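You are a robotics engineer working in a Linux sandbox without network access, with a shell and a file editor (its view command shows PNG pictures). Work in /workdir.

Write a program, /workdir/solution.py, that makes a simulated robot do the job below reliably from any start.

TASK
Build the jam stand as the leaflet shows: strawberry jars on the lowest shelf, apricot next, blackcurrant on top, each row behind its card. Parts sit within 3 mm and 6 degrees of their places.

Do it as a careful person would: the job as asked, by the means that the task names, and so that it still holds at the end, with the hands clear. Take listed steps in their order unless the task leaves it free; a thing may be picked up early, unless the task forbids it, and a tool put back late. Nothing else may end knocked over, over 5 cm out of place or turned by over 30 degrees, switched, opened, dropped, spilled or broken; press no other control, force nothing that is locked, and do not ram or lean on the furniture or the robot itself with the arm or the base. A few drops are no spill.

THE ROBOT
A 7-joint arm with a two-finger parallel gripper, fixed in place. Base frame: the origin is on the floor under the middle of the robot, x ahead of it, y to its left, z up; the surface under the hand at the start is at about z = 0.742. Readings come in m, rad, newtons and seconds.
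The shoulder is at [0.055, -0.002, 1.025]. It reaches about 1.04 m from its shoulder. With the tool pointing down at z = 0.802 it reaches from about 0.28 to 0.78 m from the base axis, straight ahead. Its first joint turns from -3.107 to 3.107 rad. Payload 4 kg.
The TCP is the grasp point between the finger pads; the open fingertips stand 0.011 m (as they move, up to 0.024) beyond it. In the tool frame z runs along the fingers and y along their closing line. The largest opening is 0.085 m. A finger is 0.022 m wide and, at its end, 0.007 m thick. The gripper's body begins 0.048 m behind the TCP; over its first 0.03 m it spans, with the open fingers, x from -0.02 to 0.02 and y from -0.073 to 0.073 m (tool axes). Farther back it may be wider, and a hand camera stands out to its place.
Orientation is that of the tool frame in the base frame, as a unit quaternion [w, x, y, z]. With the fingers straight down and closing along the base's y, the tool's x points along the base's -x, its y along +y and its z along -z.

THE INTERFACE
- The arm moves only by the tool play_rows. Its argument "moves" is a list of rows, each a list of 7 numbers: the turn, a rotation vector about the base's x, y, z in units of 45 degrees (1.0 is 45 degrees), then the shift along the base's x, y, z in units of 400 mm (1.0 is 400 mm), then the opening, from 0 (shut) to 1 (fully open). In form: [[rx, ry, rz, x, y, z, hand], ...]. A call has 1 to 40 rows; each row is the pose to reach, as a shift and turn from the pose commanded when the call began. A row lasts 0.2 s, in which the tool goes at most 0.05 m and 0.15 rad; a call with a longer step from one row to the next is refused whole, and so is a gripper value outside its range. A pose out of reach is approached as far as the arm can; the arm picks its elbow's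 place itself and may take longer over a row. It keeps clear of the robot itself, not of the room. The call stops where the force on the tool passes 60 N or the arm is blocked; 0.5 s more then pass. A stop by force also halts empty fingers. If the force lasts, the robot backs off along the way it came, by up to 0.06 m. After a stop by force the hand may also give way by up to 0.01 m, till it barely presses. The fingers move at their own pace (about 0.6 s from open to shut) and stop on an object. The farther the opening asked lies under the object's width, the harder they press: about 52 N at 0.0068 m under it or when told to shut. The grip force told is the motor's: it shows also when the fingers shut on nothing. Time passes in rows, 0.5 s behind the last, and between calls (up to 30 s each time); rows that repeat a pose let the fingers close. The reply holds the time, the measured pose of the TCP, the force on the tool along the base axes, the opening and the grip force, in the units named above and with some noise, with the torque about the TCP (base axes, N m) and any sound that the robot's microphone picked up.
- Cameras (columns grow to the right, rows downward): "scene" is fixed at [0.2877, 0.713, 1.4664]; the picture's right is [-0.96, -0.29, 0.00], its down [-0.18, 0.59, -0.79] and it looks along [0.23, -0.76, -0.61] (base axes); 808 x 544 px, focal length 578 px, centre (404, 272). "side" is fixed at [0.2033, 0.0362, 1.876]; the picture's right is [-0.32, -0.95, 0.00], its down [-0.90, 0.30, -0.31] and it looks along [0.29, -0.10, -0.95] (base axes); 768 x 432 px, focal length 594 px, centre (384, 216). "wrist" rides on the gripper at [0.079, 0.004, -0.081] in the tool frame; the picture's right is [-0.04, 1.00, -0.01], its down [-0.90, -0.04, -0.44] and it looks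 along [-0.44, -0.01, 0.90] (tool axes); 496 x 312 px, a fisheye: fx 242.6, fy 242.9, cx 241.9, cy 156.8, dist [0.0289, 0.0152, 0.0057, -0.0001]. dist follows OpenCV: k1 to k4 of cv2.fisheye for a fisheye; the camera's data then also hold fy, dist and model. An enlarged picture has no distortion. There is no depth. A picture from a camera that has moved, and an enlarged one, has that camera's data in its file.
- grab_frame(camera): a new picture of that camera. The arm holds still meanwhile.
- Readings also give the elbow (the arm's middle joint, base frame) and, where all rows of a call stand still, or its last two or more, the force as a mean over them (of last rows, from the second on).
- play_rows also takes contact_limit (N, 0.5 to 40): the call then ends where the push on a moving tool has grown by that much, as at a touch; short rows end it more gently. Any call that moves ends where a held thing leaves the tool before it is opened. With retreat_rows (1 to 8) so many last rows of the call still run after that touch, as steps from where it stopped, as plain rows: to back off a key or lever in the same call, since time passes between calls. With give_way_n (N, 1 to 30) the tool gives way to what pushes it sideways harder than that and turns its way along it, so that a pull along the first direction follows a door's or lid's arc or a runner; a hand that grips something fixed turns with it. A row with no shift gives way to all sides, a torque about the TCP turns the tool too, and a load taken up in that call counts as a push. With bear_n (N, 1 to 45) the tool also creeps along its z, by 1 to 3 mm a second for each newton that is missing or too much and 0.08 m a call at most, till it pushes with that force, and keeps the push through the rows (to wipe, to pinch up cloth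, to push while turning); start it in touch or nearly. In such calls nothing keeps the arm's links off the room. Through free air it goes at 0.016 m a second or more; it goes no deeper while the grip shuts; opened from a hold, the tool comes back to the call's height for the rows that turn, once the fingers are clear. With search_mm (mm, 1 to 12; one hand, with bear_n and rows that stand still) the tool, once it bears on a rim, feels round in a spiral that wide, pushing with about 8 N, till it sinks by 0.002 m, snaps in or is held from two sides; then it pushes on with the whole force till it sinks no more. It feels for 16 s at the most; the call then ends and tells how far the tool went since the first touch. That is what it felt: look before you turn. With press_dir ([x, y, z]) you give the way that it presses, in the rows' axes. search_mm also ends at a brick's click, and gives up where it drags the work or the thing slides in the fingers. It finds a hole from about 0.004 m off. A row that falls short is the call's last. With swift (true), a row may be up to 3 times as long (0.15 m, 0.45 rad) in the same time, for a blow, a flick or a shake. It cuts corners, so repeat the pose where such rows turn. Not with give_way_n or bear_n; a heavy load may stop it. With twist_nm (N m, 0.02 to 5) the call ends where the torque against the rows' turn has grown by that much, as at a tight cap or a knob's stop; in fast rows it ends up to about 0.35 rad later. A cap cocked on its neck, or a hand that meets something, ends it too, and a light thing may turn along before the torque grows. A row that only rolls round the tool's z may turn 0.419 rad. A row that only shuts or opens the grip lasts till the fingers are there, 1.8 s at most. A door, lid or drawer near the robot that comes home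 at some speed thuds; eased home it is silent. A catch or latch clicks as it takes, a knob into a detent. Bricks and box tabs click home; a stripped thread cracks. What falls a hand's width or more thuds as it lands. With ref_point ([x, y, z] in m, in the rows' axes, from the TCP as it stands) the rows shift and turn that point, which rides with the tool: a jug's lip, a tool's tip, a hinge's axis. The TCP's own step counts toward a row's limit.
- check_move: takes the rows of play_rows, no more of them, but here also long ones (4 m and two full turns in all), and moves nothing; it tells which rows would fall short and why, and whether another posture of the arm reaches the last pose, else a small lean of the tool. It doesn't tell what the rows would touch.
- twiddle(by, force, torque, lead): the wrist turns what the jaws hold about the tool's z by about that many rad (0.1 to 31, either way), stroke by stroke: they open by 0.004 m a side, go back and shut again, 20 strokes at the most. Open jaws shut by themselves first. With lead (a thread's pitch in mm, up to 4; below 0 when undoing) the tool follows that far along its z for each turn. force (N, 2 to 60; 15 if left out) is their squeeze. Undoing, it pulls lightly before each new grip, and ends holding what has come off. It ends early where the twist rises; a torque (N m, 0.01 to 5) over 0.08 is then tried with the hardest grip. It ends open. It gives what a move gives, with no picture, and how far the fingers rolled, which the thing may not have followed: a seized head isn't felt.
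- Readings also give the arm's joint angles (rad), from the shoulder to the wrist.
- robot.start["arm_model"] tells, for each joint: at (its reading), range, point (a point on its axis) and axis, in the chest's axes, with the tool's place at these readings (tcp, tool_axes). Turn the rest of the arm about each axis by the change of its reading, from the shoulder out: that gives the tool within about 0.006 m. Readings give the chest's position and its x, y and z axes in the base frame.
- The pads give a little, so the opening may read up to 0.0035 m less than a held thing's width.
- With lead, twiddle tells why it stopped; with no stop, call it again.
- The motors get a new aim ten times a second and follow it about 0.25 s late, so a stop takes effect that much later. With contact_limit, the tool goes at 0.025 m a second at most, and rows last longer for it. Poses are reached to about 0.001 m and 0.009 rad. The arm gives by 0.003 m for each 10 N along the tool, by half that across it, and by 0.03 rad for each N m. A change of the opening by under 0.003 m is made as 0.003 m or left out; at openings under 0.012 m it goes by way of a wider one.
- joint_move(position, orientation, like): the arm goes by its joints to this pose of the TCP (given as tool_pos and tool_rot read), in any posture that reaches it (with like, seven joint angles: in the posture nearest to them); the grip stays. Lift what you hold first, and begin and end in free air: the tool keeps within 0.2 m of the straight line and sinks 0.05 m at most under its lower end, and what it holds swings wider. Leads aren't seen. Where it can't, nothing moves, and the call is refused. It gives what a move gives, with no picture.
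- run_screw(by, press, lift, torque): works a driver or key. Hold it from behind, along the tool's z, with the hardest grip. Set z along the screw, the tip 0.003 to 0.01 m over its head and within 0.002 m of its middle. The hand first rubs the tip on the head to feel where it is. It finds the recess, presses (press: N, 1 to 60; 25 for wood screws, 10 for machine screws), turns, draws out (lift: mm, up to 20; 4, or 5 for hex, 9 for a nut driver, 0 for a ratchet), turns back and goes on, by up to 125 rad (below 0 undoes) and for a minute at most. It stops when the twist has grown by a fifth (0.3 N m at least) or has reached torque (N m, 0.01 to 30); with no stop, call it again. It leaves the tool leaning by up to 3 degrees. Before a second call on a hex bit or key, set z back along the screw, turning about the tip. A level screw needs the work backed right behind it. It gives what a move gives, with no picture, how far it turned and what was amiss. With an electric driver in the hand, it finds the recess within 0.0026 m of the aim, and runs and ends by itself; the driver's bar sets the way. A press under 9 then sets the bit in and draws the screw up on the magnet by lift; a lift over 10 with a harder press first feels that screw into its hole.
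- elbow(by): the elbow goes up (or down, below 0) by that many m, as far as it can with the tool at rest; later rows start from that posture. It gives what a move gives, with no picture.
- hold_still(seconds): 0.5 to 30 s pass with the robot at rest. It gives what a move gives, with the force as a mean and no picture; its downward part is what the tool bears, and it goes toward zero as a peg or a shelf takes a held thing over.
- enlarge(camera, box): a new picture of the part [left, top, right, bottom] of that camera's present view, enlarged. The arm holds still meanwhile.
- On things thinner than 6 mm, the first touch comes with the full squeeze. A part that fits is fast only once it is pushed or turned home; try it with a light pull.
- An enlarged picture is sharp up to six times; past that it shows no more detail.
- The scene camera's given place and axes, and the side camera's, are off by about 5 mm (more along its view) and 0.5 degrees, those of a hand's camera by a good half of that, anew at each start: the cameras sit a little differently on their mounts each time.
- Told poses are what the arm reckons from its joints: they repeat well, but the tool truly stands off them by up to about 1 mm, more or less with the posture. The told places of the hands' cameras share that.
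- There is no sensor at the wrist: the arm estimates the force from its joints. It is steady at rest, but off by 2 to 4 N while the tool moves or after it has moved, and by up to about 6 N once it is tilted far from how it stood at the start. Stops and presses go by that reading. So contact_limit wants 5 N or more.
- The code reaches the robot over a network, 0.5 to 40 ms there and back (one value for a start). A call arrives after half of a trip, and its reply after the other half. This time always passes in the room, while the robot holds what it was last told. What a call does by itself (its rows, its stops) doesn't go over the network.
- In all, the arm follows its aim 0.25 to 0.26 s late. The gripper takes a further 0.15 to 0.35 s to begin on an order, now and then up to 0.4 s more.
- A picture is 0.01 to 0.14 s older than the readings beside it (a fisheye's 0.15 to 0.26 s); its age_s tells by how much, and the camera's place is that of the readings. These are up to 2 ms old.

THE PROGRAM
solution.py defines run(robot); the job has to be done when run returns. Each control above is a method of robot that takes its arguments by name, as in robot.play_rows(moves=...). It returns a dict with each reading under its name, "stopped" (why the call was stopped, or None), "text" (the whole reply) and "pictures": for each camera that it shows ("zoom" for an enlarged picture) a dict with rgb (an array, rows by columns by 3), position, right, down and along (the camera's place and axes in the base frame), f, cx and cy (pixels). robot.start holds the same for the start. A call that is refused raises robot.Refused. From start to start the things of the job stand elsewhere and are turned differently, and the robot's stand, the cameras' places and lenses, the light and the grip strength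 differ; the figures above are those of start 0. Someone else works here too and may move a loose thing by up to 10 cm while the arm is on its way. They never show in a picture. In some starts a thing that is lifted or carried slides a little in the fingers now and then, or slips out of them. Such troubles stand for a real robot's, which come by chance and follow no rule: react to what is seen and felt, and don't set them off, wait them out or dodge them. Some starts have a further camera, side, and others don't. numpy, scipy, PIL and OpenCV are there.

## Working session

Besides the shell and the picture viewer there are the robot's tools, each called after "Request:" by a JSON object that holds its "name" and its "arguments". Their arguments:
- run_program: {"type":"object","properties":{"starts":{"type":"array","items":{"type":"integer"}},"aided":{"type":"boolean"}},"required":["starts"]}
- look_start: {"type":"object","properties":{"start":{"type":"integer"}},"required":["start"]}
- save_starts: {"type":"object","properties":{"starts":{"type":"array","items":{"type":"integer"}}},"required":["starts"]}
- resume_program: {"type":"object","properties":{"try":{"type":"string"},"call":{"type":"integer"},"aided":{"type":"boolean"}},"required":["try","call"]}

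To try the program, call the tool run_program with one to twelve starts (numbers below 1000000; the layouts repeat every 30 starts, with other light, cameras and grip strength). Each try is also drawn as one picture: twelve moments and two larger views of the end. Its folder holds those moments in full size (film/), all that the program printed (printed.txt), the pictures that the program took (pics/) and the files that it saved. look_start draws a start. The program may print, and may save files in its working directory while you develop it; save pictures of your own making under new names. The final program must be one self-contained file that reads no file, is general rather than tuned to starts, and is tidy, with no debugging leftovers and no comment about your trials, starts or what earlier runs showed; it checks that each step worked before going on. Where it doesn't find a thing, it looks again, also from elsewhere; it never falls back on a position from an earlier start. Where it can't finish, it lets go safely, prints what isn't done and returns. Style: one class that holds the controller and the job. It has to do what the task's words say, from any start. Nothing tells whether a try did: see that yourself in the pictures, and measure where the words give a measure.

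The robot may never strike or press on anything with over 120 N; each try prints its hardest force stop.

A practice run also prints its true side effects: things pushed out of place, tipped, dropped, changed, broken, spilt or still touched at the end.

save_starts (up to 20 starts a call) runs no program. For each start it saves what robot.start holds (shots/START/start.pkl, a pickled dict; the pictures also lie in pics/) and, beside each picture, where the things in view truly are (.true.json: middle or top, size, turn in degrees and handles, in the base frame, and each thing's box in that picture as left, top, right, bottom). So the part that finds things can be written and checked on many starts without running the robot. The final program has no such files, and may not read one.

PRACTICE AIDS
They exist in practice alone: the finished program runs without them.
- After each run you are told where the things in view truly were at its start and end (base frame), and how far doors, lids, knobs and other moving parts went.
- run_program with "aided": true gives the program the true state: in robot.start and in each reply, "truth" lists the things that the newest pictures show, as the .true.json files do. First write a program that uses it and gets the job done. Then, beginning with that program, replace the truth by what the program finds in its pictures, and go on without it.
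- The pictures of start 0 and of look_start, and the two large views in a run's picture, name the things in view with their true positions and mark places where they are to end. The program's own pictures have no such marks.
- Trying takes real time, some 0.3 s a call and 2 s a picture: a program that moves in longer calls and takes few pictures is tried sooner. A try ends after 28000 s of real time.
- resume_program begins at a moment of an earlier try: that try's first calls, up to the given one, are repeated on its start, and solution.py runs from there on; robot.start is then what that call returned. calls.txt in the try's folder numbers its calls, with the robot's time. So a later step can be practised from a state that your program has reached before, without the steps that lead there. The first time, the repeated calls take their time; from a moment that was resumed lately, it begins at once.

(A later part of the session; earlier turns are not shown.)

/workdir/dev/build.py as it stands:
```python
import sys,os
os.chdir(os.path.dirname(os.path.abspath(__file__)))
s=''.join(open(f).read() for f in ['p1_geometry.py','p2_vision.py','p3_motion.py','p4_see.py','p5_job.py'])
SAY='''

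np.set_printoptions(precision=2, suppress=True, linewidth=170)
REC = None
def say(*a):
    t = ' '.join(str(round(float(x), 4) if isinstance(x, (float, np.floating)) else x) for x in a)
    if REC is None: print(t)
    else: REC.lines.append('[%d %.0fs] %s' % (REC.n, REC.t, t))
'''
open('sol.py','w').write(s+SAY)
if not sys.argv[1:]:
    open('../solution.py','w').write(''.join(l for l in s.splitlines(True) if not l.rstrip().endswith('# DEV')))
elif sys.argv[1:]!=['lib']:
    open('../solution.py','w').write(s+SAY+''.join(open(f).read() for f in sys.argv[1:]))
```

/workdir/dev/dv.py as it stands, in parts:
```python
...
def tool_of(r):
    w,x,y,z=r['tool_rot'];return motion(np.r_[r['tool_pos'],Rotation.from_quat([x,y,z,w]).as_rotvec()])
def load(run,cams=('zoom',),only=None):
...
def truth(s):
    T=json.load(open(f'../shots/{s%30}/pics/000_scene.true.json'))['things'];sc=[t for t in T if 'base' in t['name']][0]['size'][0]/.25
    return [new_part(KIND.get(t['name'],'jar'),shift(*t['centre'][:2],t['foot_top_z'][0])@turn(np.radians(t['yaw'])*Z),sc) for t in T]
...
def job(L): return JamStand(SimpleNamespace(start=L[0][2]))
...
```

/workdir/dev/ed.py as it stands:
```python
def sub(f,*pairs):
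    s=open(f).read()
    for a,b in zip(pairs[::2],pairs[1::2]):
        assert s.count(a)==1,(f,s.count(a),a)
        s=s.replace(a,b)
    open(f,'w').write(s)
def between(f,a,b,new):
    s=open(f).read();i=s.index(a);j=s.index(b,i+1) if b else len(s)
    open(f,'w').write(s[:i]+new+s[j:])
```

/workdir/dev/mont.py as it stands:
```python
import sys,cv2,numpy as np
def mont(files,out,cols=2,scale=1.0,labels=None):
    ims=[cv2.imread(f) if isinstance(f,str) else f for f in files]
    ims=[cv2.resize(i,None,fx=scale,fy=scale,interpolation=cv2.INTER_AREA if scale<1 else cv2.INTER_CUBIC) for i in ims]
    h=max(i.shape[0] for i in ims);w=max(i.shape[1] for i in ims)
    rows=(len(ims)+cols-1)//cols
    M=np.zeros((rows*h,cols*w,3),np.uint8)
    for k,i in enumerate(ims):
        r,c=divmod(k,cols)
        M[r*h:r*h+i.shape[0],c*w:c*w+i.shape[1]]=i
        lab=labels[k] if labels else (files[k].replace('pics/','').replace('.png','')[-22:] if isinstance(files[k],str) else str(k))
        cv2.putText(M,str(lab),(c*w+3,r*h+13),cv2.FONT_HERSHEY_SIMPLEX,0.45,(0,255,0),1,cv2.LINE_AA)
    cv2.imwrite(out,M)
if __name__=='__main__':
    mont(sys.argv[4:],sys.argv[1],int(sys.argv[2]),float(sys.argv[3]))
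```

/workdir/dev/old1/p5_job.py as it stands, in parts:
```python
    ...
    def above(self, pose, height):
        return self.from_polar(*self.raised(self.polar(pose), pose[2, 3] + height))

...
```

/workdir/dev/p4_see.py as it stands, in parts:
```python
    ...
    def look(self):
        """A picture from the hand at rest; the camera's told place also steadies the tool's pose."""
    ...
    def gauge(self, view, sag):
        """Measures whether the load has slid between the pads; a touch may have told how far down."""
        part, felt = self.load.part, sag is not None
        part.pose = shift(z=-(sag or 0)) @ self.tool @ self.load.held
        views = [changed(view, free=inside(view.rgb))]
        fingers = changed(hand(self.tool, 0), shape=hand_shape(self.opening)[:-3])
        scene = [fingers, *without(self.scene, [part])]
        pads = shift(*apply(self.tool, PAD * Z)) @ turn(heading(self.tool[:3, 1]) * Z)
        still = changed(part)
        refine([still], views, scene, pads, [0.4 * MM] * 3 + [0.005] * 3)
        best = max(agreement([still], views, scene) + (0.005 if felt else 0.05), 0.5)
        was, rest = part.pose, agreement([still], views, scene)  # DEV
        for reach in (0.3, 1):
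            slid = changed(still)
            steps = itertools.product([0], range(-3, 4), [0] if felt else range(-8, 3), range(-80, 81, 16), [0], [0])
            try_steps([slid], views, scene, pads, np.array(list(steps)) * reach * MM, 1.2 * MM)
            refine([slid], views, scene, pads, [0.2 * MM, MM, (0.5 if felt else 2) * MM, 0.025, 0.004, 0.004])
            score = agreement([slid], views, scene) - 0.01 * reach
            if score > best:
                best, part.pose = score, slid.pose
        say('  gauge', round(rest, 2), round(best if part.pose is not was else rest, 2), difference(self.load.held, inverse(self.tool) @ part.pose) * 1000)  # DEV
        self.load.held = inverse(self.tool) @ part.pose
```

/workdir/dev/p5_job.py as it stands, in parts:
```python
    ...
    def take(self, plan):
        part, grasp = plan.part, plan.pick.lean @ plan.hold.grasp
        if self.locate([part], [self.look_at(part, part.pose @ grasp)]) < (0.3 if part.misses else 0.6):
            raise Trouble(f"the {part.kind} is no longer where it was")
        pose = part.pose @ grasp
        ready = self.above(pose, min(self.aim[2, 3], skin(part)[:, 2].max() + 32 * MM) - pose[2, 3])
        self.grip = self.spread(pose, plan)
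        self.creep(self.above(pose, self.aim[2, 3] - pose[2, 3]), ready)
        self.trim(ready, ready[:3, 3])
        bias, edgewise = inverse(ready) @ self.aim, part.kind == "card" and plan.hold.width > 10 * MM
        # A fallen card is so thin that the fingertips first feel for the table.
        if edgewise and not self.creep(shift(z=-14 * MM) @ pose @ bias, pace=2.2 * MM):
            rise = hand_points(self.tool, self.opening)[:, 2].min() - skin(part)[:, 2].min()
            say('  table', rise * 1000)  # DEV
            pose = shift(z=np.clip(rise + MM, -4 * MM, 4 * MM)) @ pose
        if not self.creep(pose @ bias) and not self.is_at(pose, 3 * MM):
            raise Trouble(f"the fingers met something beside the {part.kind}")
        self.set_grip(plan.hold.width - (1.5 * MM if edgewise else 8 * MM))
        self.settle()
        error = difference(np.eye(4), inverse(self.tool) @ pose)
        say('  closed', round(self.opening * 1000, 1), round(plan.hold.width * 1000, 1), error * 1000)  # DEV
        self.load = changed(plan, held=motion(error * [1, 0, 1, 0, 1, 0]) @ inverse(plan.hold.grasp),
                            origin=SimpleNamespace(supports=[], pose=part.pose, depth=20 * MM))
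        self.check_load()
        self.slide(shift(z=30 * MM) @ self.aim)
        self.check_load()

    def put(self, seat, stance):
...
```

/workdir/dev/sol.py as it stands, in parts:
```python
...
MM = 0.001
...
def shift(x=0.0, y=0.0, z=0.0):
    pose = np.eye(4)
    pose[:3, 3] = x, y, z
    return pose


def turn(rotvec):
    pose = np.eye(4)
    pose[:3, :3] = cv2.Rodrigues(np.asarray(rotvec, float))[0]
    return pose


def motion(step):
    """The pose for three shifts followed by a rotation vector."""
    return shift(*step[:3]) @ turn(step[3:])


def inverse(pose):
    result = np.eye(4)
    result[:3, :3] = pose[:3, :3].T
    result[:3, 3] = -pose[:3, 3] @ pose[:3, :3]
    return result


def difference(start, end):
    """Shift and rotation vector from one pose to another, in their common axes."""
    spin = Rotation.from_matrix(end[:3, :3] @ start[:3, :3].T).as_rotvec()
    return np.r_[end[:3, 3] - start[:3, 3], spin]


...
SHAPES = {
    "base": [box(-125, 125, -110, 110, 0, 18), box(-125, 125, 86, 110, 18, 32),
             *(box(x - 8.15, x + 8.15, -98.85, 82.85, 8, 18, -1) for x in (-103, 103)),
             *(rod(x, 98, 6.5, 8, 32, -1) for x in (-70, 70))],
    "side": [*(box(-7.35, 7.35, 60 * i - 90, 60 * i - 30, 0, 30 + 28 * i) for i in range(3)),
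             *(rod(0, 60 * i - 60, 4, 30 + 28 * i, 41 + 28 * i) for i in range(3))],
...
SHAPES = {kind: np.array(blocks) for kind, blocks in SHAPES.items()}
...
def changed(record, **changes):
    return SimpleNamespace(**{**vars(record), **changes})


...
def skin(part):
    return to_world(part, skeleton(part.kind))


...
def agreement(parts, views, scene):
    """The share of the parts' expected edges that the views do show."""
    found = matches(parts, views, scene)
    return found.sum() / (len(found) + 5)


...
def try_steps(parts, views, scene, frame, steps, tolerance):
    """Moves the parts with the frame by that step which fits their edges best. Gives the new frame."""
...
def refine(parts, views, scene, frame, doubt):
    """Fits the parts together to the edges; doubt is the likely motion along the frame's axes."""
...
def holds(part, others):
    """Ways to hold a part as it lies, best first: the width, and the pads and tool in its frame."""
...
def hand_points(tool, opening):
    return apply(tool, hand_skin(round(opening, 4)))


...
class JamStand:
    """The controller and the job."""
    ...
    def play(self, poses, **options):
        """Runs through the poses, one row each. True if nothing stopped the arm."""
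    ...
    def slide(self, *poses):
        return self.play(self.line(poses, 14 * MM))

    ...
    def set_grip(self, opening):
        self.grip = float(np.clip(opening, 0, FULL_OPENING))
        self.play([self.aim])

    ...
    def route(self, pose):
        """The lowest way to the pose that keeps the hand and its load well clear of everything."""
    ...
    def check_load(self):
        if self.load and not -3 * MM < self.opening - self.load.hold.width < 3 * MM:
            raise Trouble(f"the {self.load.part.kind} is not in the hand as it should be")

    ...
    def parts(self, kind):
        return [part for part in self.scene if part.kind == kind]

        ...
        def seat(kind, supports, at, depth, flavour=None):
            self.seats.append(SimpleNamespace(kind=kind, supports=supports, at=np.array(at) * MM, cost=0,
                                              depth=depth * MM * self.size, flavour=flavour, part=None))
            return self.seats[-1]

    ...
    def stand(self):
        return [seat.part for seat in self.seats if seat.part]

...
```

```bash
cd /workdir/dev; python3 rep.py 015_start24 | cut -c1-170; awk '/ side None seat cost/{c++} c>=1' ../runs/015_start24/trace.txt | grep -v -E "stop stopped|poke" | head -24 | cut -c1-150; cat tt.py | head -12; python3 tt.py 015_start24 side,base 30 34 36 38 40 42 45 100 150 160
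```

```text
== 015_start24
   35 side stop [ 0.92 -0.4 4.89 -0.21 1.56 -1.62]
   36 side stop [-0.5 0. -4.5 1.97 0.37 -0. ]
   40 side gauge 0.33 0.33 [ 0. -0. -0. 0. 0. 0.]
   58 side gauge 0.31 0.53 [ 2.01 0.1 -0.75 2.3 76.05 0.37]
   67 side stop [ -0.79 -0.34 0.3 -17.69 41.63 -2.02]
   88 side gauge 0.51 0.51 [-0. -0. 0. 0. -0. -0.]
   147 TROUBLE the side did not go into its place
   150 side gauge 0.43 0.43 [ 0. -0. 0. -0. -0. 0.]
   168 side gauge 0.42 0.51 [ 5.41 -0.05 9.12 0.88 79.55 -0.53]
   198 side gauge 0.54 0.62 [-0.34 -0.02 -1.97 0.13 16.82 -1.58]
   284 locate side 1 0.35 [ -0.16 -0.7 -10.13]
   290 locate side 1 0.41 [0.4 0.33 5.01]
   290 search side 8 0.74 503 [381 57 791] [0 -0 1]
   296 search side 2 0.79 361 [382 57 791] [0 -0 1]
   357 shelf gauge 0.49 0.87 [ 0.24 0.02 4.26 0.61 -2.01 0.32]
   679 card apricot seat cost 11.06 [31.71  0.   30.69] pitch 1
   pokes: [('side', 25, 86), ('card', 679, 3), ('sign', 755, 2)]
[25 30s] side None seat cost 0.48 [ 0.   19.44 49.1 ] pitch 1
[28 64s]   locate side 1 0.84 [ 1.02 -0.51  0.99]
[30 67s]   trim [-0.35  0.12 -0.4   0.32  0.05  0.03] [-0.35  0.12 -0.4 ]
[33 72s]   closed 15.3 15.3 [-0.58 -0.48 -0.05  2.79  0.43  0.3 ]
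[35 77s]   stop  [ 0.92 -0.4   4.89 -0.21  1.56 -1.62]
[36 78s]   stop  [-0.5   0.   -4.5   1.97  0.37 -0.  ]
[40 82s]   gauge 0.33 0.33 [ 0. -0. -0.  0.  0.  0.]
[40 82s]   locate base 1 0.88 [0.66 0.94 0.36]
[42 84s]   trim [ 0.8   0.13 11.49  0.45  0.03 -0.  ] [ 0.82 -0.11 11.5 ]
[44 86s]   trim [ 0.58  0.15 11.49  0.45  0.03 -0.23] [ 0.6  -0.05 11.5 ]
[58 100s]   gauge 0.31 0.53 [ 2.01  0.1  -0.75  2.3  76.05  0.37]
[58 100s]   locate base 1 0.84 [ 0.15 -0.53 -0.23]
[60 102s]   trim [ 2.59  0.34 14.4   0.32 -4.46 -0.26] [ 2.35  0.21 14.33]
[62 104s]   trim [ 2.54  0.43 14.48  0.48 -2.8  -0.27] [ 2.65  0.22 14.51]
[67 110s]   stop  [ -0.79  -0.34   0.3  -17.69  41.63  -2.02]
[88 132s]   gauge 0.51 0.51 [-0. -0.  0.  0. -0. -0.]
[88 132s]   locate base 1 0.88 [ 1.46 -0.62 -2.55]
[90 135s]   trim [ 2.27  0.69 17.47  0.19 -0.99  0.76] [ 2.28  0.63 17.48]
[92 137s]   trim [ 2.02  0.56 17.69  0.06 -0.32  0.76] [ 1.85  0.57 17.64]
[147 200s] TROUBLE the side did not go into its place
[150 204s]   gauge 0.43 0.43 [ 0. -0.  0. -0. -0.  0.]
[152 207s]   trim [ 0.03  0.65  4.41  0.32  0.18 -0.16] [0.12 0.51 4.44]
[154 209s]   trim [-0.02  0.43  4.42  0.37 -0.14 -0.16] [-0.09  0.26  4.39]
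[168 222s]   gauge 0.42 0.51 [ 5.41 -0.05  9.12  0.88 79.55 -0.53]
# truth of named things at given calls: tt.py run word,word n...
import pickle,sys,numpy as np
L=pickle.load(open(f'../runs/{sys.argv[1]}/log.pkl','rb'));W=sys.argv[2].split(',')
for i in map(int,sys.argv[3:]):
    T=L[i][2].get('truth')
    if not T: continue
    T=T['things'] if isinstance(T,dict) else T
    j=i
    while 'tool_pos' not in L[j][2]: j-=1
    print(i,L[j][2]['tool_pos'],*[f"{t['name'].split()[-1]}{t['centre']}z{t['foot_top_z'][0]} y{t['yaw']} t{t['tilt']};" for t in T if any(w in t['name'] for w in W)])
30 [0.3889, 0.0414, 0.87] base[0.552, 0.056, 0.756]z0.739 y-69.0 t0; side[0.283, 0.031, 0.79]z0.739 y-162.0 t0; side[0.382, 0.062, 0.79]z0.739 y-162.0 t0;
34 [0.3892, 0.0415, 0.8333] base[0.552, 0.056, 0.756]z0.739 y-69.0 t0; side[0.283, 0.031, 0.79]z0.739 y-162.0 t0; side[0.382, 0.061, 0.79]z0.739 y-162.0 t1;
36 [0.5262, 0.1575, 0.8873] base[0.552, 0.056, 0.756]z0.739 y-69.0 t0; side[0.283, 0.031, 0.79]z0.739 y-162.0 t0; side[0.507, 0.15, 0.844]z0.793 y-69.0 t0;
38 [0.5252, 0.1584, 0.846] base[0.552, 0.056, 0.756]z0.739 y-69.0 t0; side[0.283, 0.031, 0.79]z0.739 y-162.0 t0; side[0.506, 0.151, 0.802]z0.752 y-69.0 t0;
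40 [0.5252, 0.1582, 0.8462] base[0.552, 0.056, 0.756]z0.739 y-69.0 t0; side[0.283, 0.031, 0.79]z0.739 y-162.0 t0; side[0.506, 0.151, 0.803]z0.752 y-69.0 t0;
42 [0.5256, 0.1587, 0.8414] base[0.552, 0.056, 0.756]z0.739 y-69.0 t0; side[0.283, 0.031, 0.79]z0.739 y-162.0 t0; side[0.506, 0.151, 0.798]z0.748 y-69.0 t0;
45 [0.526, 0.1589, 0.8414] base[0.552, 0.056, 0.756]z0.739 y-69.0 t0; side[0.283, 0.031, 0.79]z0.739 y-162.0 t0; side[0.506, 0.151, 0.798]z0.748 y-69.0 t0;
100 [0.5282, 0.1597, 0.8454] base[0.553, 0.055, 0.756]z0.739 y-69.0 t0; side[0.283, 0.031, 0.79]z0.739 y-162.0 t0; side[0.506, 0.151, 0.803]z0.748 y-69.0 t3;
150 [0.3903, 0.0384, 0.8463] base[0.554, 0.054, 0.756]z0.739 y-69.0 t0; side[0.283, 0.031, 0.79]z0.739 y-162.0 t0; side[0.383, 0.06, 0.802]z0.752 y-163.0 t0;
160 [0.3905, 0.0376, 0.8338] base[0.554, 0.054, 0.756]z0.739 y-69.0 t0; side[0.283, 0.031, 0.79]z0.739 y-162.0 t0; side[0.383, 0.059, 0.79]z0.739 y-163.0 t0;
```

```bash
cd /workdir/dev; python3 - <<'E'
import pickle,numpy as np
np.set_printoptions(precision=4,suppress=True,linewidth=170)
L=pickle.load(open('../runs/015_start24/log.pkl','rb'))
for i in range(31,44):
    n,kw,r=L[i]
    if 'tool_pos' in r: print(i,n,len(kw.get('moves',[])),(np.array(kw['moves'][-1])[3:6]*400).round(1) if 'moves' in kw else kw,r['time'],r['tool_pos'],r['contact_force'],r['stopped'])
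for i in (34,35,36,37): print(i,L[i][2]['text'][:260].replace('\n',' | '))
E
```

```text
31 play_rows 14 [  0.   -0.  -67.9] 70.0 [0.3894, 0.0411, 0.8027] [0.4, 0.1, 2.7] None
32 play_rows 1 [0. 0. 0.] 71.1 [0.3885, 0.041, 0.8025] [0.8, 0.8, 2.6] None
33 hold_still 0 {'seconds': 0.5} 72.1 [0.3884, 0.041, 0.8025] [0.7, 0.6, 4.2] None
34 play_rows 3 [ 0.  0. 30.] 73.4 [0.3892, 0.0415, 0.8333] [1.6, -1.4, -0.7] None
35 play_rows 15 [137.1 116.2  14.4] 77.1 [0.5267, 0.1575, 0.8518] [-2.4, -2.7, 8.2] None
36 play_rows 3 [ 0.  0. 40.] 78.2 [0.5262, 0.1575, 0.8873] [0.6, -0.3, 0.5] None
37 elbow 0 {'by': 0.4} 79.3 [0.526, 0.1576, 0.8871] [-0.8, -0.8, 0.0] None
38 play_rows 3 [ -0.4   0.4 -40.4] 80.5 [0.5252, 0.1584, 0.846] [0.9, -1.5, -0.9] None
39 hold_still 0 {'seconds': 0.5} 81.5 [0.5252, 0.1582, 0.8462] [0.8, -1.2, -1.5] None
41 play_rows 4 [  0.6   0.9 -17. ] 83.0 [0.5255, 0.1586, 0.8414] [-0.3, -2.5, 1.0] stopped in row 4: the force on the tool changed by as much as was asked; the commanded pose now lies on the row's line, as far along as the tool got
42 hold_still 0 {'seconds': 0.5} 84.0 [0.5256, 0.1587, 0.8414] [0.0, -2.7, 0.7] None
43 play_rows 3 [  0.9   0.4 -11. ] 85.1 [0.5257, 0.1587, 0.8414] [-0.8, -2.7, 0.8] stopped in row 3: the force on the tool changed by as much as was asked; the commanded pose now lies on the row's line, as far along as the tool got
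34 time: 73.4 | tool_pos: [0.3892, 0.0415, 0.8333] | tool_rot: [0.001, 0.807, -0.591, -0.001] | contact_force: [1.6, -1.4, -0.7] | moment: [0.29, 0.14, -0.14] | grip_width: 0.0153 | grasp_force: 46.4 | joint angles: [0.14, 0.41, 0.023, 2.18, -0.016, 0.555, -1.368] | elbow: [0.22
35 time: 77.1 | tool_pos: [0.5267, 0.1575, 0.8518] | tool_rot: [0.0, 0.983, 0.183, -0.001] | contact_force: [-2.4, -2.7, 8.2] | moment: [-0.05, -0.09, 0.17] | grip_width: 0.0153 | grasp_force: 46.2 | joint angles: [0.072, 0.684, -0.405, 1.613, 0.321, 0.913, -0.223] | elbow: [0.3
36 time: 78.2 | tool_pos: [0.5262, 0.1575, 0.8873] | tool_rot: [-0.001, 0.983, 0.183, -0.001] | contact_force: [0.6, -0.3, 0.5] | moment: [0.04, 0.05, 0.05] | grip_width: 0.0153 | grasp_force: 45.2 | joint angles: [0.058, 0.634, -0.424, 1.573, 0.29, 0.998, -0.199] | elbow: [0.30
37 time: 79.3 | tool_pos: [0.526, 0.1576, 0.8871] | tool_rot: [-0.001, 0.983, 0.183, -0.001] | contact_force: [-0.8, -0.8, 0.0] | moment: [0.11, -0.16, 0.0] | grip_width: 0.0153 | grasp_force: 45.7 | joint angles: [0.164, 0.607, -0.25, 1.578, 0.168, 0.979, -0.096] | elbow: [0.29
```

```bash
cd /workdir/dev; cat sv.py; grep -A9 " post None seat cost" ../runs/013_start3/trace.txt | grep -E "gauge|locate post" | cut -c1-80; cat o1.txt o2.txt | grep -v -E "^(jar|post)"; sed -n '/^def outline/,/^def /p' p1_geometry.py
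```

```text
# sv.py raw|fit run:n ...   (crop=x0,y0,x1,y1 as env C, zoom env K)
from dv import *
import os
ims=[];lab=[];k=float(os.environ.get('K',1))
for a in sys.argv[2:]:
    r,ns=a.split(':');run='../runs/'+r;ns=[int(n) for n in ns.split(',')]
    V,L=load(run,only=ns);S=pickle.load(open(run+'/states.pkl','rb'))
    for v in V:
        if sys.argv[1]=='raw' or v.n not in S: im=cv2.resize(v.rgb[:,:,::-1].copy(),None,fx=k,fy=k,interpolation=cv2.INTER_CUBIC)
        else:
            st=pickle.loads(S[v.n]);v.pose=v.told@st['mount']
            if st['load']: st['load'].part.pose=st['tool']@st['load'].held
            im=draw(v,st['scene'],k=k)
        if 'C' in os.environ:
            x0,y0,x1,y1=[int(int(q)*k) for q in os.environ['C'].split(',')];im=im[y0:y1,x0:x1].copy()
        ims.append(im);lab.append(r[-2:]+':'+str(v.n))
mont(ims,'a.png',int(os.environ.get('N',3)),1,lab)
[376 624s]   locate post 1 0.83 [0.09 0.88 0.  ]
[385 638s]   gauge 0.85 0.85 [ 0.  0.  0.  0. -0.  0.]
[396 657s]   locate post 1 0.78 [-0.01  0.27 -0.  ]
[405 670s]   gauge 0.8 0.8 [ 0.  0. -0. -0.  0.  0.]
def outline(part, eye):
    """Points and directions of a part's edges, with its rods' flanks as the eye sees them."""
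    points, directions, radii = wireframe(part.kind)
    towards = (to_local(part, eye) - points) * [1, 1, 0]
    near = np.minimum(abs(radii) / (np.linalg.norm(towards, axis=1, keepdims=True) + 1e-9), 1)
    towards = unit(towards)
    flank = abs(radii) * near * towards + radii * np.sqrt(1 - near ** 2) * np.cross(Z, towards)
    return to_world(part, points + flank), directions @ part.pose[:3, :3].T


@functools.cache
def skeleton(kind):
```

```bash
cd /workdir/dev; export OMP_NUM_THREADS=1 OPENBLAS_NUM_THREADS=1; python3 - <<'E'
from dv import *
ims=[];lab=[]
for run,ns in (('013_start3',[376,385]),('015_start24',[40])):
    V,L=load('../runs/'+run,only=ns)
    for v in V: ims.append(v.rgb[:,:,::-1].copy());lab.append(str(v.n));print(v.rgb.shape,v.focal)
mont(ims,'a.png',3,.6,lab)
E
```

```text
(496, 496, 3) 331.6
(496, 496, 3) 331.6
(496, 496, 3) 324.7
```

View /workdir/dev/a.png

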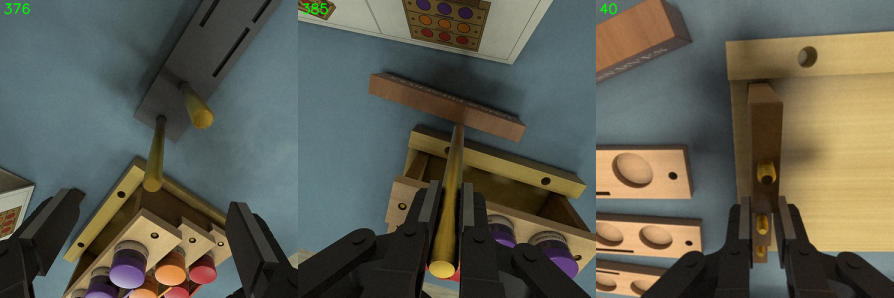

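```bash
cd /workdir/dev; export OMP_NUM_THREADS=1 OPENBLAS_NUM_THREADS=1; python3 - <<'E'
from ed import *
sub('p4_see.py',"""        still = changed(part)
        refine([still], views, scene, pads, [0.4 * MM] * 3 + [0.005] * 3)
""","""        still, low = changed(part), changed(part)
        refine([still], views, scene, pads, [0.4 * MM] * 3 + [0.005] * 3)
        drops = np.outer([0] if felt else range(8, 70, 2), [0, 0, -MM, 0, 0, 0])
        try_steps([low], views, scene, pads, drops, 2 * MM)
""","""        for reach in (0.3, 1):
            slid = changed(still)
            steps = itertools.product([0], range(-3, 4), [0] if felt else range(-8, 3), range(-80, 81, 16), [0], [0])
            try_steps([slid], views, scene, pads, np.array(list(steps)) * reach * MM, 1.2 * MM)
""","""        steps = MM * np.array(list(itertools.product(
            [0], range(-3, 4), [0] if felt else range(-8, 3), range(-80, 81, 16), [0], [0])))
        for start, reach, handicap in ((still, 0.3, 0.003), (still, 1, 0.01), (low, 1, 0.08)):
            slid = changed(start)
            try_steps([slid], views, scene, pads, steps * reach, 1.2 * MM)
""","score = agreement([slid], views, scene) - 0.01 * reach","score = agreement([slid], views, scene) - handicap")
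sub('p5_job.py',"""        self.slide(shift(z=30 * MM) @ self.aim)
        self.check_load()
""","""        self.lift()

    def lift(self):
        \"\"\"Takes the load clear of its place, even if it slides; a tall one may slide far and still be held.\"\"\"
        reserve = skin(self.load.part)[:, 2].max() - hand_points(self.aim, self.opening)[:, 2].min()
        clear = shift(z=30 * MM) @ self.aim
        self.slide(clear)
        if reserve > 35 * MM:
            self.slide(self.above(clear, min(reserve, 60 * MM)))
            self.gauge(self.look(), None)
        self.check_load()
""")
E
python3 build.py lib; grep adjust ../runs/015_start24/trace.txt | tail -1; cat gt2.py | head -30; cat o1.txt o2.txt | grep -v -E "^(jar|post)"
```

```text
[25 30s] adjust 8 0.7412 1.0229 [-4.13 -3.38  2.   -4.12 -0.01 -2.47]
from gt import *
rng=np.random.default_rng(5)
def mk2(touch,margin,tol=1.2,unex=0):
  def g(part,v,o):
    sc=without(o.scene,[o.load.part]);v=changed(unexplained(v,sc) if unex else v,free=v.full);sc=sc+[handp(o)]
    if touch:
        true=changed(part,pose=o.tool@o.load.held);part=changed(part,pose=shift(z=skin(true)[:,2].min()-skin(part)[:,2].min()+rng.normal()*.5*MM)@part.pose)
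    pads=shift(*apply(o.tool,PAD*Z))@turn(heading(o.tool[:3,1])*Z)   # x closing, y level, z up
    rest=changed(part);refine([rest],[v],sc,pads,[.4*MM,.4*MM,.4*MM,.004,.005,.005]);best=(max(agreement([rest],[v],sc)+margin,.5),part.pose)
    for far in (0,1):
        g=changed(rest)
        if far: try_steps([g],[v],sc,pads,itertools.product([0],np.arange(-3,4)*MM,np.arange(-1,2)*MM if touch else np.arange(-8,9)*MM,np.linspace(-.08,.08,11),[0],[0]),tol*MM)
        refine([g],[v],sc,pads,[.2*MM,MM,(.5 if touch else 1.5)*MM,.02,.004,.004]);s=agreement([g],[v],sc)-far*.005
        if s>best[0]: best=(s,g.pose)
    return best[1]
  return g
if __name__=='__main__': test({'v.03':mk2(0,.03),'t.01':mk2(1,.01),'t-.1':mk2(1,-.1)},sys.argv[1:])
```

```bash
cd /workdir/dev; export OMP_NUM_THREADS=1 OPENBLAS_NUM_THREADS=1; cat > gt3.py <<'E'
from dv import *
import collections
sol.say=lambda *a:None
R=collections.defaultdict(list)
for run in sys.argv[1:]:
    ns=sorted({int(l.split()[0][1:]) for l in open(f'../runs/{run}/trace.txt') if ' gauge ' in l})
    V,L=load('../runs/'+run,only=ns);S=pickle.load(open(f'../runs/{run}/states.pkl','rb'))
    for v in V:
        out=[]
        for lag in (0,1):
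            J=job(L);vars(J).update(pickle.loads(S[v.n]));k=J.load.part.kind
            for p in J.scene: p.shape=SHAPES[p.kind]
            if k=='jar' and v.n%3: break
            v.pose=v.told@J.mount;h=J.load.held
            J.load.held=inverse(J.tool)@shift(z=lag*(30 if k in('side','post') else 14)*MM)@J.tool@h
            J.gauge(v,None);out.append(round(difference(J.tool@h,J.tool@J.load.held)[2]*1000))
        if out: R[k].append(tuple(out))
for k in R: print(k,*['%d/%d'%o for o in R[k]])
E
python3 gt3.py 013_start3 013_start4 013_start5 013_start6 013_start7 012_start2
python3 - <<'E'
from dv import *
V,L=load('../runs/015_start24',only=[40]);v=V[0];J=job(L);J.size=1.0229
v.pose=v.told@motion(np.array([-4.13,-3.38,2,-4.12,0,-2.47])*MM);J.scene=truth(24)
for p in J.scene: p.pose=shift(z=2*MM)@p.pose
p=min(J.parts('side'),key=lambda p:abs(p.pose[0,3]-.382));J.tool=v.tool;J.opening=v.opening
h=next(holds(p,[]));g=min((h.grasp,h.grasp@turn(np.pi*Z)),key=lambda g:np.linalg.norm(difference(p.pose@g,tool_of(L[33][2]))[3:]))
J.load=SimpleNamespace(part=p,held=inverse(g));J.gauge(v,None)
E
```

```text
side 0/-1 0/0 0/0 0/2 0/0 0/1 0/0 0/30 0/-1 0/0 0/0 0/-1
shelf 0/-1 0/0 0/-1 -6/-5 -5/-5 0/0 0/0 0/0 0/0 -5/-5 0/0 0/0 -3/-3 0/0 0/0 0/0 0/0 0/0
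jar 0/0 0/0 0/1 0/2 0/0 0/1 0/2 0/2 0/1 0/1 -3/-4 0/2 0/8 0/1 0/1 0/0 0/0 0/1 0/1
card 0/5 0/3 -2/9 0/14 0/4 0/14 0/6 0/3 0/-2 0/14 0/4 0/4 0/14 0/14 0/4 0/5 0/4 0/14
post 0/30 0/30 0/30 0/30 0/30 0/33 0/30 0/22 0/30 0/30 0/30 0/30 0/30 2/25
sign 0/0 0/1 0/1 0/6 0/1 0/4
  gauge 0.36 0.76 [-0.023  0.114 31.586 -1.664  1.163 -1.711]
```

```bash
cd /workdir/dev; export OMP_NUM_THREADS=1 OPENBLAS_NUM_THREADS=1; cat ../runs/01[1-5]*/trace.txt | grep " post None seat cost" | sed 's/.*\[ *0\. *0\. *\([0-9]*\)\..*pitch/\1/' | awk '{print int($1/20)*20, $2}' | sort | uniq -c
cat > drop.py <<'E'

# ======================= development: drop parts on purpose
COUNTS = {'side': 2, 'shelf': 3, 'jar': 9, 'card': 3, 'post': 2, 'sign': 1}
NDROP = 3
def dice(self):
    global RNG, TODO, SLIDE
    if 'RNG' not in globals():
        RNG = np.random.default_rng(int(abs(sum(self.robot.start['pictures']['scene']['position'])) * 1e6))
        TODO = {k: int(RNG.integers(COUNTS[k])) for k in RNG.permutation(list(COUNTS))[:NDROP]}
        SLIDE = {k: int(RNG.integers(2)) for k in ('side', 'post') if k not in TODO}
def due(self, table):
    k = self.load.part.kind
    return table.get(k) == sum(p.kind == k for p in self.stand()) and table.pop(k) >= 0
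_travel, _lift = JamStand.travel, JamStand.lift
def lift(self):
    dice(self)
    if due(self, SLIDE):
        g = self.grip; d = RNG.uniform(15, 32); self.set_grip(self.opening + 0.005)
        say('DROP slide', self.load.part.kind, round(d)); a = self.aim
        self.slide(shift(z=d * MM) @ self.aim); self.set_grip(g)
    return _lift(self)
def travel(self, pose):
    dice(self)
    if self.load and self.load.seat.supports and due(self, TODO):
        rows = self.route(pose); f = RNG.uniform(0, 0.8) ** 2
        self.play(rows[:max(1, int(len(rows) * f))]); g = self.grip
        say('DROP', self.load.part.kind, round(f, 2), self.tool[:3, 3] * 1000)
        self.grip = min(g + 0.016, 0.085); self.play(rows[max(1, int(len(rows) * f)):][:3]); self.set_grip(g)
    return _travel(self, pose)
JamStand.travel, JamStand.lift = travel, lift
E
python3 build.py hooks.py; cat o1.txt o2.txt | grep -v -E "^(jar|post)"
```

```text
     19 120 1
      2 120 10
      2 140 1
      5 140 10
      2 140 30
      5 140 40
      1 140 50
      2 160 50
```

Request:
{"name": "run_program", "arguments": {"starts": [16,18,22,26,28,29], "aided": true}}

```text
start 16: the program ran to its end; ended at 1869 s after 968 calls; force stops 0; side effects: none; picture: runs/016_start16/film.png
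truly, at the start (base frame, m): jam stand base middle [0.402, 0.462, 0.765], turned -62.0 degrees; stepped side middle [0.265, 0.231, 0.798], turned -143.0 degrees; sign post middle [0.628, 0.385, 0.838], turned -179.0 degrees; stepped side middle [0.296, 0.332, 0.798], turned -145.0 degrees; sign post middle [0.655, 0.344, 0.838], turned 47.0 degrees; jar shelf middle [0.048, 0.483, 0.756], turned -54.0 degrees; flavour card middle [0.668, 0.285, 0.774], turned 124.0 degrees; strawberry jam jar middle [0.438, 0.245, 0.769], turned -53.0 degrees; strawberry jam jar middle [0.446, 0.075, 0.769], turned 9.0 degrees; strawberry jam jar middle [0.374, 0.133, 0.769], turned -81.0 degrees; jar shelf middle [0.119, 0.535, 0.756], turned -55.0 degrees; flavour card middle [0.703, 0.233, 0.774], turned -56.0 degrees; apricot jam jar middle [0.484, 0.284, 0.769], turned -65.0 degrees; apricot jam jar middle [0.552, 0.058, 0.769], turned -171.0 degrees; apricot jam jar middle [0.436, 0.165, 0.769], turned -7.0 degrees; jar shelf middle [0.155, 0.637, 0.756], turned -41.0 degrees
truly, at the end (base frame, m): jam stand base middle [0.402, 0.462, 0.765], turned -62.0 degrees; stepped side middle [0.442, 0.369, 0.806], turned -62.0 degrees; sign post middle [0.628, 0.385, 0.838], turned -180.0 degrees; stepped side middle [0.347, 0.548, 0.806], turned -62.0 degrees; sign post middle [0.655, 0.344, 0.838], turned 47.0 degrees; jar shelf middle [0.447, 0.486, 0.848], turned -62.0 degrees; flavour card middle [0.322, 0.421, 0.804], turned 118.0 degrees; strawberry jam jar middle [0.318, 0.487, 0.811], turned -28.0 degrees; strawberry jam jar middle [0.347, 0.433, 0.811], turned 54.0 degrees; strawberry jam jar middle [0.375, 0.38, 0.811], turned -49.0 degrees; jar shelf middle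 [0.342, 0.431, 0.793], turned -62.0 degrees; flavour card middle [0.376, 0.448, 0.832], turned -62.0 degrees; apricot jam jar middle [0.428, 0.408, 0.839], turned -19.0 degrees; apricot jam jar middle [0.371, 0.515, 0.839], turned -115.0 degrees; apricot jam jar middle [0.399, 0.461, 0.839], turned 12.0 degrees; jar shelf middle [0.395, 0.459, 0.821], turned -62.0 degrees
Looking again: the jar is not in the hand as it should be.
Looking again: the card is not in the hand as it should be.
Looking again: the card is no longer where it was.
Looking again: the hand can't get at the card.
Looking again: the hand can't get at the card.
Looking again: the hand can't get at the card.
Looking again: the card is not in the hand as it should be.
Looking again: the card is not in the hand as it should be.
Looking again: the card is not in the hand as it should be.
Looking again: the card is not in the hand as it should be.
Looking again: a card was not found.
Looking again: the hand can't get at the card.
Looking again: the hand can't get at the card.
Looking again: the hand can't get at the card.
Not done: blackcurrant card, post, post, sign
real 2584 cpu 735

start 18: the program ran to its end; ended at 785 s after 503 calls; force stops 0; side effects: none; picture: runs/016_start18/film.png
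truly, at the start (base frame, m): jam stand base middle [0.535, -0.011, 0.763], turned -89.0 degrees; stepped side middle [0.296, -0.033, 0.796], turned -169.0 degrees; sign post middle [0.669, -0.209, 0.835], turned -62.0 degrees; stepped side middle [0.366, -0.007, 0.796], turned -158.0 degrees; sign post middle [0.691, -0.252, 0.835], turned -80.0 degrees; jar shelf middle [0.289, 0.214, 0.755], turned -85.0 degrees; flavour card middle [0.749, -0.32, 0.772], turned 117.0 degrees; strawberry jam jar middle [0.404, -0.233, 0.767], turned -97.0 degrees; strawberry jam jar middle [0.338, -0.295, 0.767], turned 33.0 degrees; strawberry jam jar middle [0.573, -0.351, 0.767], turned -61.0 degrees; jar shelf middle [0.377, 0.254, 0.755], turned 102.0 degrees; flavour card middle [0.725, -0.367, 0.772], turned 117.0 degrees; apricot jam jar middle [0.522, -0.471, 0.767], turned -68.0 degrees; apricot jam jar middle [0.579, -0.266, 0.767], turned -69.0 degrees; apricot jam jar middle [0.467, -0.317, 0.767], turned -83.0 degrees; jar shelf middle [0.457, 0.271, 0.755], turned -81.0 degrees
truly, at the end (base frame, m): jam stand base middle [0.535, -0.011, 0.763], turned -89.0 degrees; stepped side middle [0.53, -0.112, 0.803], turned -89.0 degrees; sign post middle [0.63, 0.059, 0.838], turned 4.0 degrees; stepped side middle [0.526, 0.089, 0.803], turned -89.0 degrees; sign post middle [0.632, -0.077, 0.838], turned -74.0 degrees; jar shelf middle [0.586, -0.01, 0.846], turned -89.0 degrees; flavour card middle [0.448, -0.012, 0.802], turned 91.0 degrees; strawberry jam jar middle [0.476, -0.013, 0.809], turned -64.0 degrees; strawberry jam jar middle [0.474, 0.048, 0.809], turned 83.0 degrees; strawberry jam jar middle [0.477, -0.073, 0.809], turned -29.0 degrees; jar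 shelf middle [0.529, -0.012, 0.819], turned -89.0 degrees; flavour card middle [0.507, -0.013, 0.83], turned 91.0 degrees; apricot jam jar middle [0.534, -0.012, 0.836], turned -25.0 degrees; apricot jam jar middle [0.533, 0.048, 0.836], turned -40.0 degrees; apricot jam jar middle [0.536, -0.072, 0.836], turned -51.0 degrees; jar shelf middle [0.47, -0.012, 0.792], turned -89.0 degrees
The jam stand is built.
real 1102 cpu 140

start 22: the program ran to its end; ended at 876 s after 550 calls; force stops 0; side effects: none; picture: runs/016_start22/film.png
truly, at the start (base frame, m): jam stand base middle [0.52, 0.026, 0.763], turned -66.0 degrees; stepped side middle [0.298, -0.025, 0.795], turned -179.0 degrees; sign post middle [0.634, -0.131, 0.833], turned 46.0 degrees; stepped side middle [0.339, -0.056, 0.795], turned -173.0 degrees; sign post middle [0.632, -0.178, 0.833], turned -160.0 degrees; jar shelf middle [0.285, 0.289, 0.755], turned -72.0 degrees; flavour card middle [0.61, -0.231, 0.772], turned -92.0 degrees; strawberry jam jar middle [0.482, -0.162, 0.767], turned 88.0 degrees; strawberry jam jar middle [0.522, -0.367, 0.767], turned -89.0 degrees; strawberry jam jar middle [0.358, -0.251, 0.767], turned -71.0 degrees; jar shelf middle [0.399, 0.248, 0.755], turned -79.0 degrees; flavour card middle [0.608, -0.292, 0.772], turned -92.0 degrees; apricot jam jar middle [0.368, -0.349, 0.767], turned -59.0 degrees; apricot jam jar middle [0.452, -0.255, 0.767], turned 45.0 degrees; apricot jam jar middle [0.44, -0.33, 0.767], turned -81.0 degrees; jar shelf middle [0.468, 0.32, 0.755], turned -82.0 degrees
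truly, at the end (base frame, m): jam stand base middle [0.52, 0.026, 0.763], turned -66.0 degrees; stepped side middle [0.474, 0.112, 0.802], turned -66.0 degrees; sign post middle [0.632, 0.003, 0.836], turned 57.0 degrees; stepped side middle [0.554, -0.066, 0.802], turned -66.0 degrees; sign post middle [0.578, 0.124, 0.836], turned -29.0 degrees; jar shelf middle [0.566, 0.046, 0.844], turned -66.0 degrees; flavour card middle [0.443, -0.009, 0.801], turned -66.0 degrees; strawberry jam jar middle [0.491, -0.051, 0.808], turned 58.0 degrees; strawberry jam jar middle [0.468, 0.003, 0.808], turned -53.0 degrees; strawberry jam jar middle [0.443, 0.056, 0.808], turned -20.0 degrees; jar shelf middle [0.514, 0.023, 0.817], turned -66.0 degrees; flavour card middle [0.494, 0.014, 0.828], turned -66.0 degrees; apricot jam jar middle [0.519, 0.025, 0.834], turned -8.0 degrees; apricot jam jar middle [0.495, 0.079, 0.834], turned 81.0 degrees; apricot jam jar middle [0.543, -0.029, 0.834], turned -40.0 degrees; jar shelf middle [0.462, 0.0, 0.791], turned -66.0 degrees
Looking again: the post does not sit right.
The jam stand is built.
real 1303 cpu 189

start 26: the program ran to its end; ended at 830 s after 503 calls; force stops 0; side effects: none; picture: runs/016_start26/film.png
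truly, at the start (base frame, m): jam stand base middle [0.57, 0.502, 0.751], turned -143.0 degrees; stepped side middle [0.304, 0.304, 0.784], turned -136.0 degrees; sign post middle [0.695, 0.356, 0.824], turned 85.0 degrees; stepped side middle [0.415, 0.363, 0.784], turned -167.0 degrees; sign post middle [0.699, 0.306, 0.824], turned 84.0 degrees; jar shelf middle [0.174, 0.513, 0.742], turned -50.0 degrees; flavour card middle [0.686, 0.185, 0.76], turned 94.0 degrees; strawberry jam jar middle [0.474, 0.11, 0.755], turned -48.0 degrees; strawberry jam jar middle [0.698, 0.038, 0.755], turned 128.0 degrees; strawberry jam jar middle [0.604, 0.095, 0.755], turned -41.0 degrees; jar shelf middle [0.187, 0.627, 0.742], turned -44.0 degrees; flavour card middle [0.727, 0.22, 0.76], turned 94.0 degrees; apricot jam jar middle [0.52, 0.06, 0.755], turned -31.0 degrees; apricot jam jar middle [0.519, 0.297, 0.755], turned -28.0 degrees; apricot jam jar middle [0.623, 0.177, 0.755], turned -45.0 degrees; jar shelf middle [0.26, 0.672, 0.742], turned 131.0 degrees
truly, at the end (base frame, m): jam stand base middle [0.57, 0.502, 0.751], turned -143.0 degrees; stepped side middle [0.485, 0.446, 0.792], turned -143.0 degrees; sign post middle [0.574, 0.383, 0.827], turned 132.0 degrees; stepped side middle [0.647, 0.571, 0.792], turned -143.0 degrees; sign post middle [0.685, 0.467, 0.827], turned 87.0 degrees; jar shelf middle [0.529, 0.556, 0.78], turned -142.0 degrees; flavour card middle [0.516, 0.574, 0.791], turned 38.0 degrees; strawberry jam jar middle [0.484, 0.514, 0.798], turned -11.0 degrees; strawberry jam jar middle [0.533, 0.553, 0.798], turned 180.0 degrees; strawberry jam jar middle [0.58, 0.59, 0.798], turned -8.0 degrees; jar shelf middle [0.566, 0.51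, 0.807], turned -142.0 degrees; flavour card middle [0.552, 0.527, 0.818], turned 38.0 degrees; apricot jam jar middle [0.569, 0.505, 0.825], turned 4.0 degrees; apricot jam jar middle [0.52, 0.469, 0.825], turned -35.0 degrees; apricot jam jar middle [0.617, 0.543, 0.825], turned -19.0 degrees; jar shelf middle [0.603, 0.461, 0.835], turned -142.0 degrees
The jam stand is built.
real 1202 cpu 182

start 28: the program ran to its end; ended at 1356 s after 782 calls; force stops 0; side effects: none; picture: runs/016_start28/film.png
truly, at the start (base frame, m): jam stand base middle [0.513, 0.035, 0.75], turned -90.0 degrees; stepped side middle [0.286, 0.018, 0.782], turned 176.0 degrees; sign post middle [0.567, -0.172, 0.821], turned 87.0 degrees; stepped side middle [0.354, 0.032, 0.782], turned 164.0 degrees; sign post middle [0.568, -0.22, 0.821], turned -137.0 degrees; jar shelf middle [0.32, 0.283, 0.741], turned -94.0 degrees; flavour card middle [0.548, -0.335, 0.759], turned 90.0 degrees; strawberry jam jar middle [0.435, -0.279, 0.754], turned -79.0 degrees; strawberry jam jar middle [0.349, -0.197, 0.754], turned -104.0 degrees; strawberry jam jar middle [0.477, -0.152, 0.754], turned -98.0 degrees; jar shelf middle [0.434, 0.29, 0.741], turned -86.0 degrees; flavour card middle [0.589, -0.304, 0.759], turned 90.0 degrees; apricot jam jar middle [0.259, -0.266, 0.754], turned -76.0 degrees; apricot jam jar middle [0.263, -0.34, 0.754], turned -121.0 degrees; apricot jam jar middle [0.438, -0.223, 0.754], turned -110.0 degrees; jar shelf middle [0.565, 0.298, 0.741], turned -87.0 degrees
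truly, at the end (base frame, m): jam stand base middle [0.513, 0.035, 0.75], turned -90.0 degrees; stepped side middle [0.505, -0.064, 0.789], turned -90.0 degrees; sign post middle [0.568, -0.172, 0.821], turned 105.0 degrees; stepped side middle [0.505, 0.133, 0.789], turned -90.0 degrees; sign post middle [0.606, 0.101, 0.824], turned -48.0 degrees; jar shelf middle [0.562, 0.034, 0.831], turned -90.0 degrees; flavour card middle [0.426, 0.033, 0.788], turned 90.0 degrees; strawberry jam jar middle [0.452, 0.034, 0.795], turned -16.0 degrees; strawberry jam jar middle [0.453, -0.025, 0.795], turned -38.0 degrees; strawberry jam jar middle [0.452, 0.093, 0.795], turned -37.0 degrees; jar shelf middle [0.504, 0.034, 0.805], turned -90.0 degrees; flavour card middle [0.482, 0.034, 0.815], turned 90.0 degrees; apricot jam jar middle [0.509, -0.025, 0.822], turned -30.0 degrees; apricot jam jar middle [0.509, 0.093, 0.822], turned -54.0 degrees; apricot jam jar middle [0.508, 0.034, 0.822], turned -78.0 degrees; jar shelf middle [0.448, 0.034, 0.778], turned -90.0 degrees
Looking again: the post is not in the hand as it should be.
Looking again: the hand can't get at the post.
Looking again: the hand can't get at the post.
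Looking again: the hand can't get at the post.
Looking again: the hand can't get at the post.
Looking again: the hand can't get at the post.
Looking again: the hand can't get at the post.
Looking again: the hand can't get at the post.
Looking again: the hand can't get at the post.
Looking again: the hand can't get at the post.
Looking again: the hand can't get at the post.
Looking again: the hand can't get at the post.
Looking again: the hand can't get at the post.
Looking again: the hand can't get at the post.
Not done: post, sign
real 1813 cpu 354

start 29: the program ran to its end; ended at 846 s after 516 calls; force stops 0; side effects: none; picture: runs/016_start29/film.png
truly, at the start (base frame, m): jam stand base middle [0.396, 0.422, 0.752], turned -32.0 degrees; stepped side middle [0.281, 0.23, 0.786], turned -116.0 degrees; sign post middle [0.602, 0.486, 0.828], turned -37.0 degrees; stepped side middle [0.305, 0.27, 0.786], turned -112.0 degrees; sign post middle [0.636, 0.447, 0.828], turned -43.0 degrees; jar shelf middle [0.09, 0.366, 0.743], turned -33.0 degrees; flavour card middle [0.657, 0.388, 0.761], turned -49.0 degrees; strawberry jam jar middle [0.692, 0.213, 0.756], turned -33.0 degrees; strawberry jam jar middle [0.542, 0.332, 0.756], turned -108.0 degrees; strawberry jam jar middle [0.423, 0.202, 0.756], turned -44.0 degrees; jar shelf middle [0.108, 0.492, 0.743], turned -38.0 degrees; flavour card middle [0.701, 0.339, 0.761], turned 131.0 degrees; apricot jam jar middle [0.552, 0.159, 0.756], turned -44.0 degrees; apricot jam jar middle [0.569, 0.106, 0.756], turned -23.0 degrees; apricot jam jar middle [0.62, 0.154, 0.756], turned -12.0 degrees; jar shelf middle [0.146, 0.585, 0.743], turned -40.0 degrees
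truly, at the end (base frame, m): jam stand base middle [0.396, 0.422, 0.752], turned -32.0 degrees; stepped side middle [0.302, 0.471, 0.795], turned -32.0 degrees; sign post middle [0.388, 0.545, 0.831], turned 25.0 degrees; stepped side middle [0.481, 0.359, 0.795], turned -32.0 degrees; sign post middle [0.51, 0.469, 0.831], turned -40.0 degrees; jar shelf middle [0.424, 0.468, 0.84], turned -32.0 degrees; flavour card middle [0.347, 0.344, 0.793], turned -32.0 degrees; strawberry jam jar middle [0.309, 0.402, 0.801], turned 7.0 degrees; strawberry jam jar middle [0.416, 0.334, 0.801], turned -23.0 degrees; strawberry jam jar middle [0.362, 0.368, 0.801], turned -23.0 degrees; jar shelf middle [0.391, 0.415, 0.811], turned -32.0 degrees; flavour card middle [0.379, 0.395, 0.822], turned 148.0 degrees; apricot jam jar middle [0.449, 0.386, 0.829], turned -16.0 degrees; apricot jam jar middle [0.34, 0.453, 0.829], turned 33.0 degrees; apricot jam jar middle [0.395, 0.42, 0.829], turned 22.0 degrees; jar shelf middle [0.359, 0.363, 0.782], turned -32.0 degrees
Looking again: the jar is no longer where it was.
The jam stand is built.
real 1233 cpu 199
```

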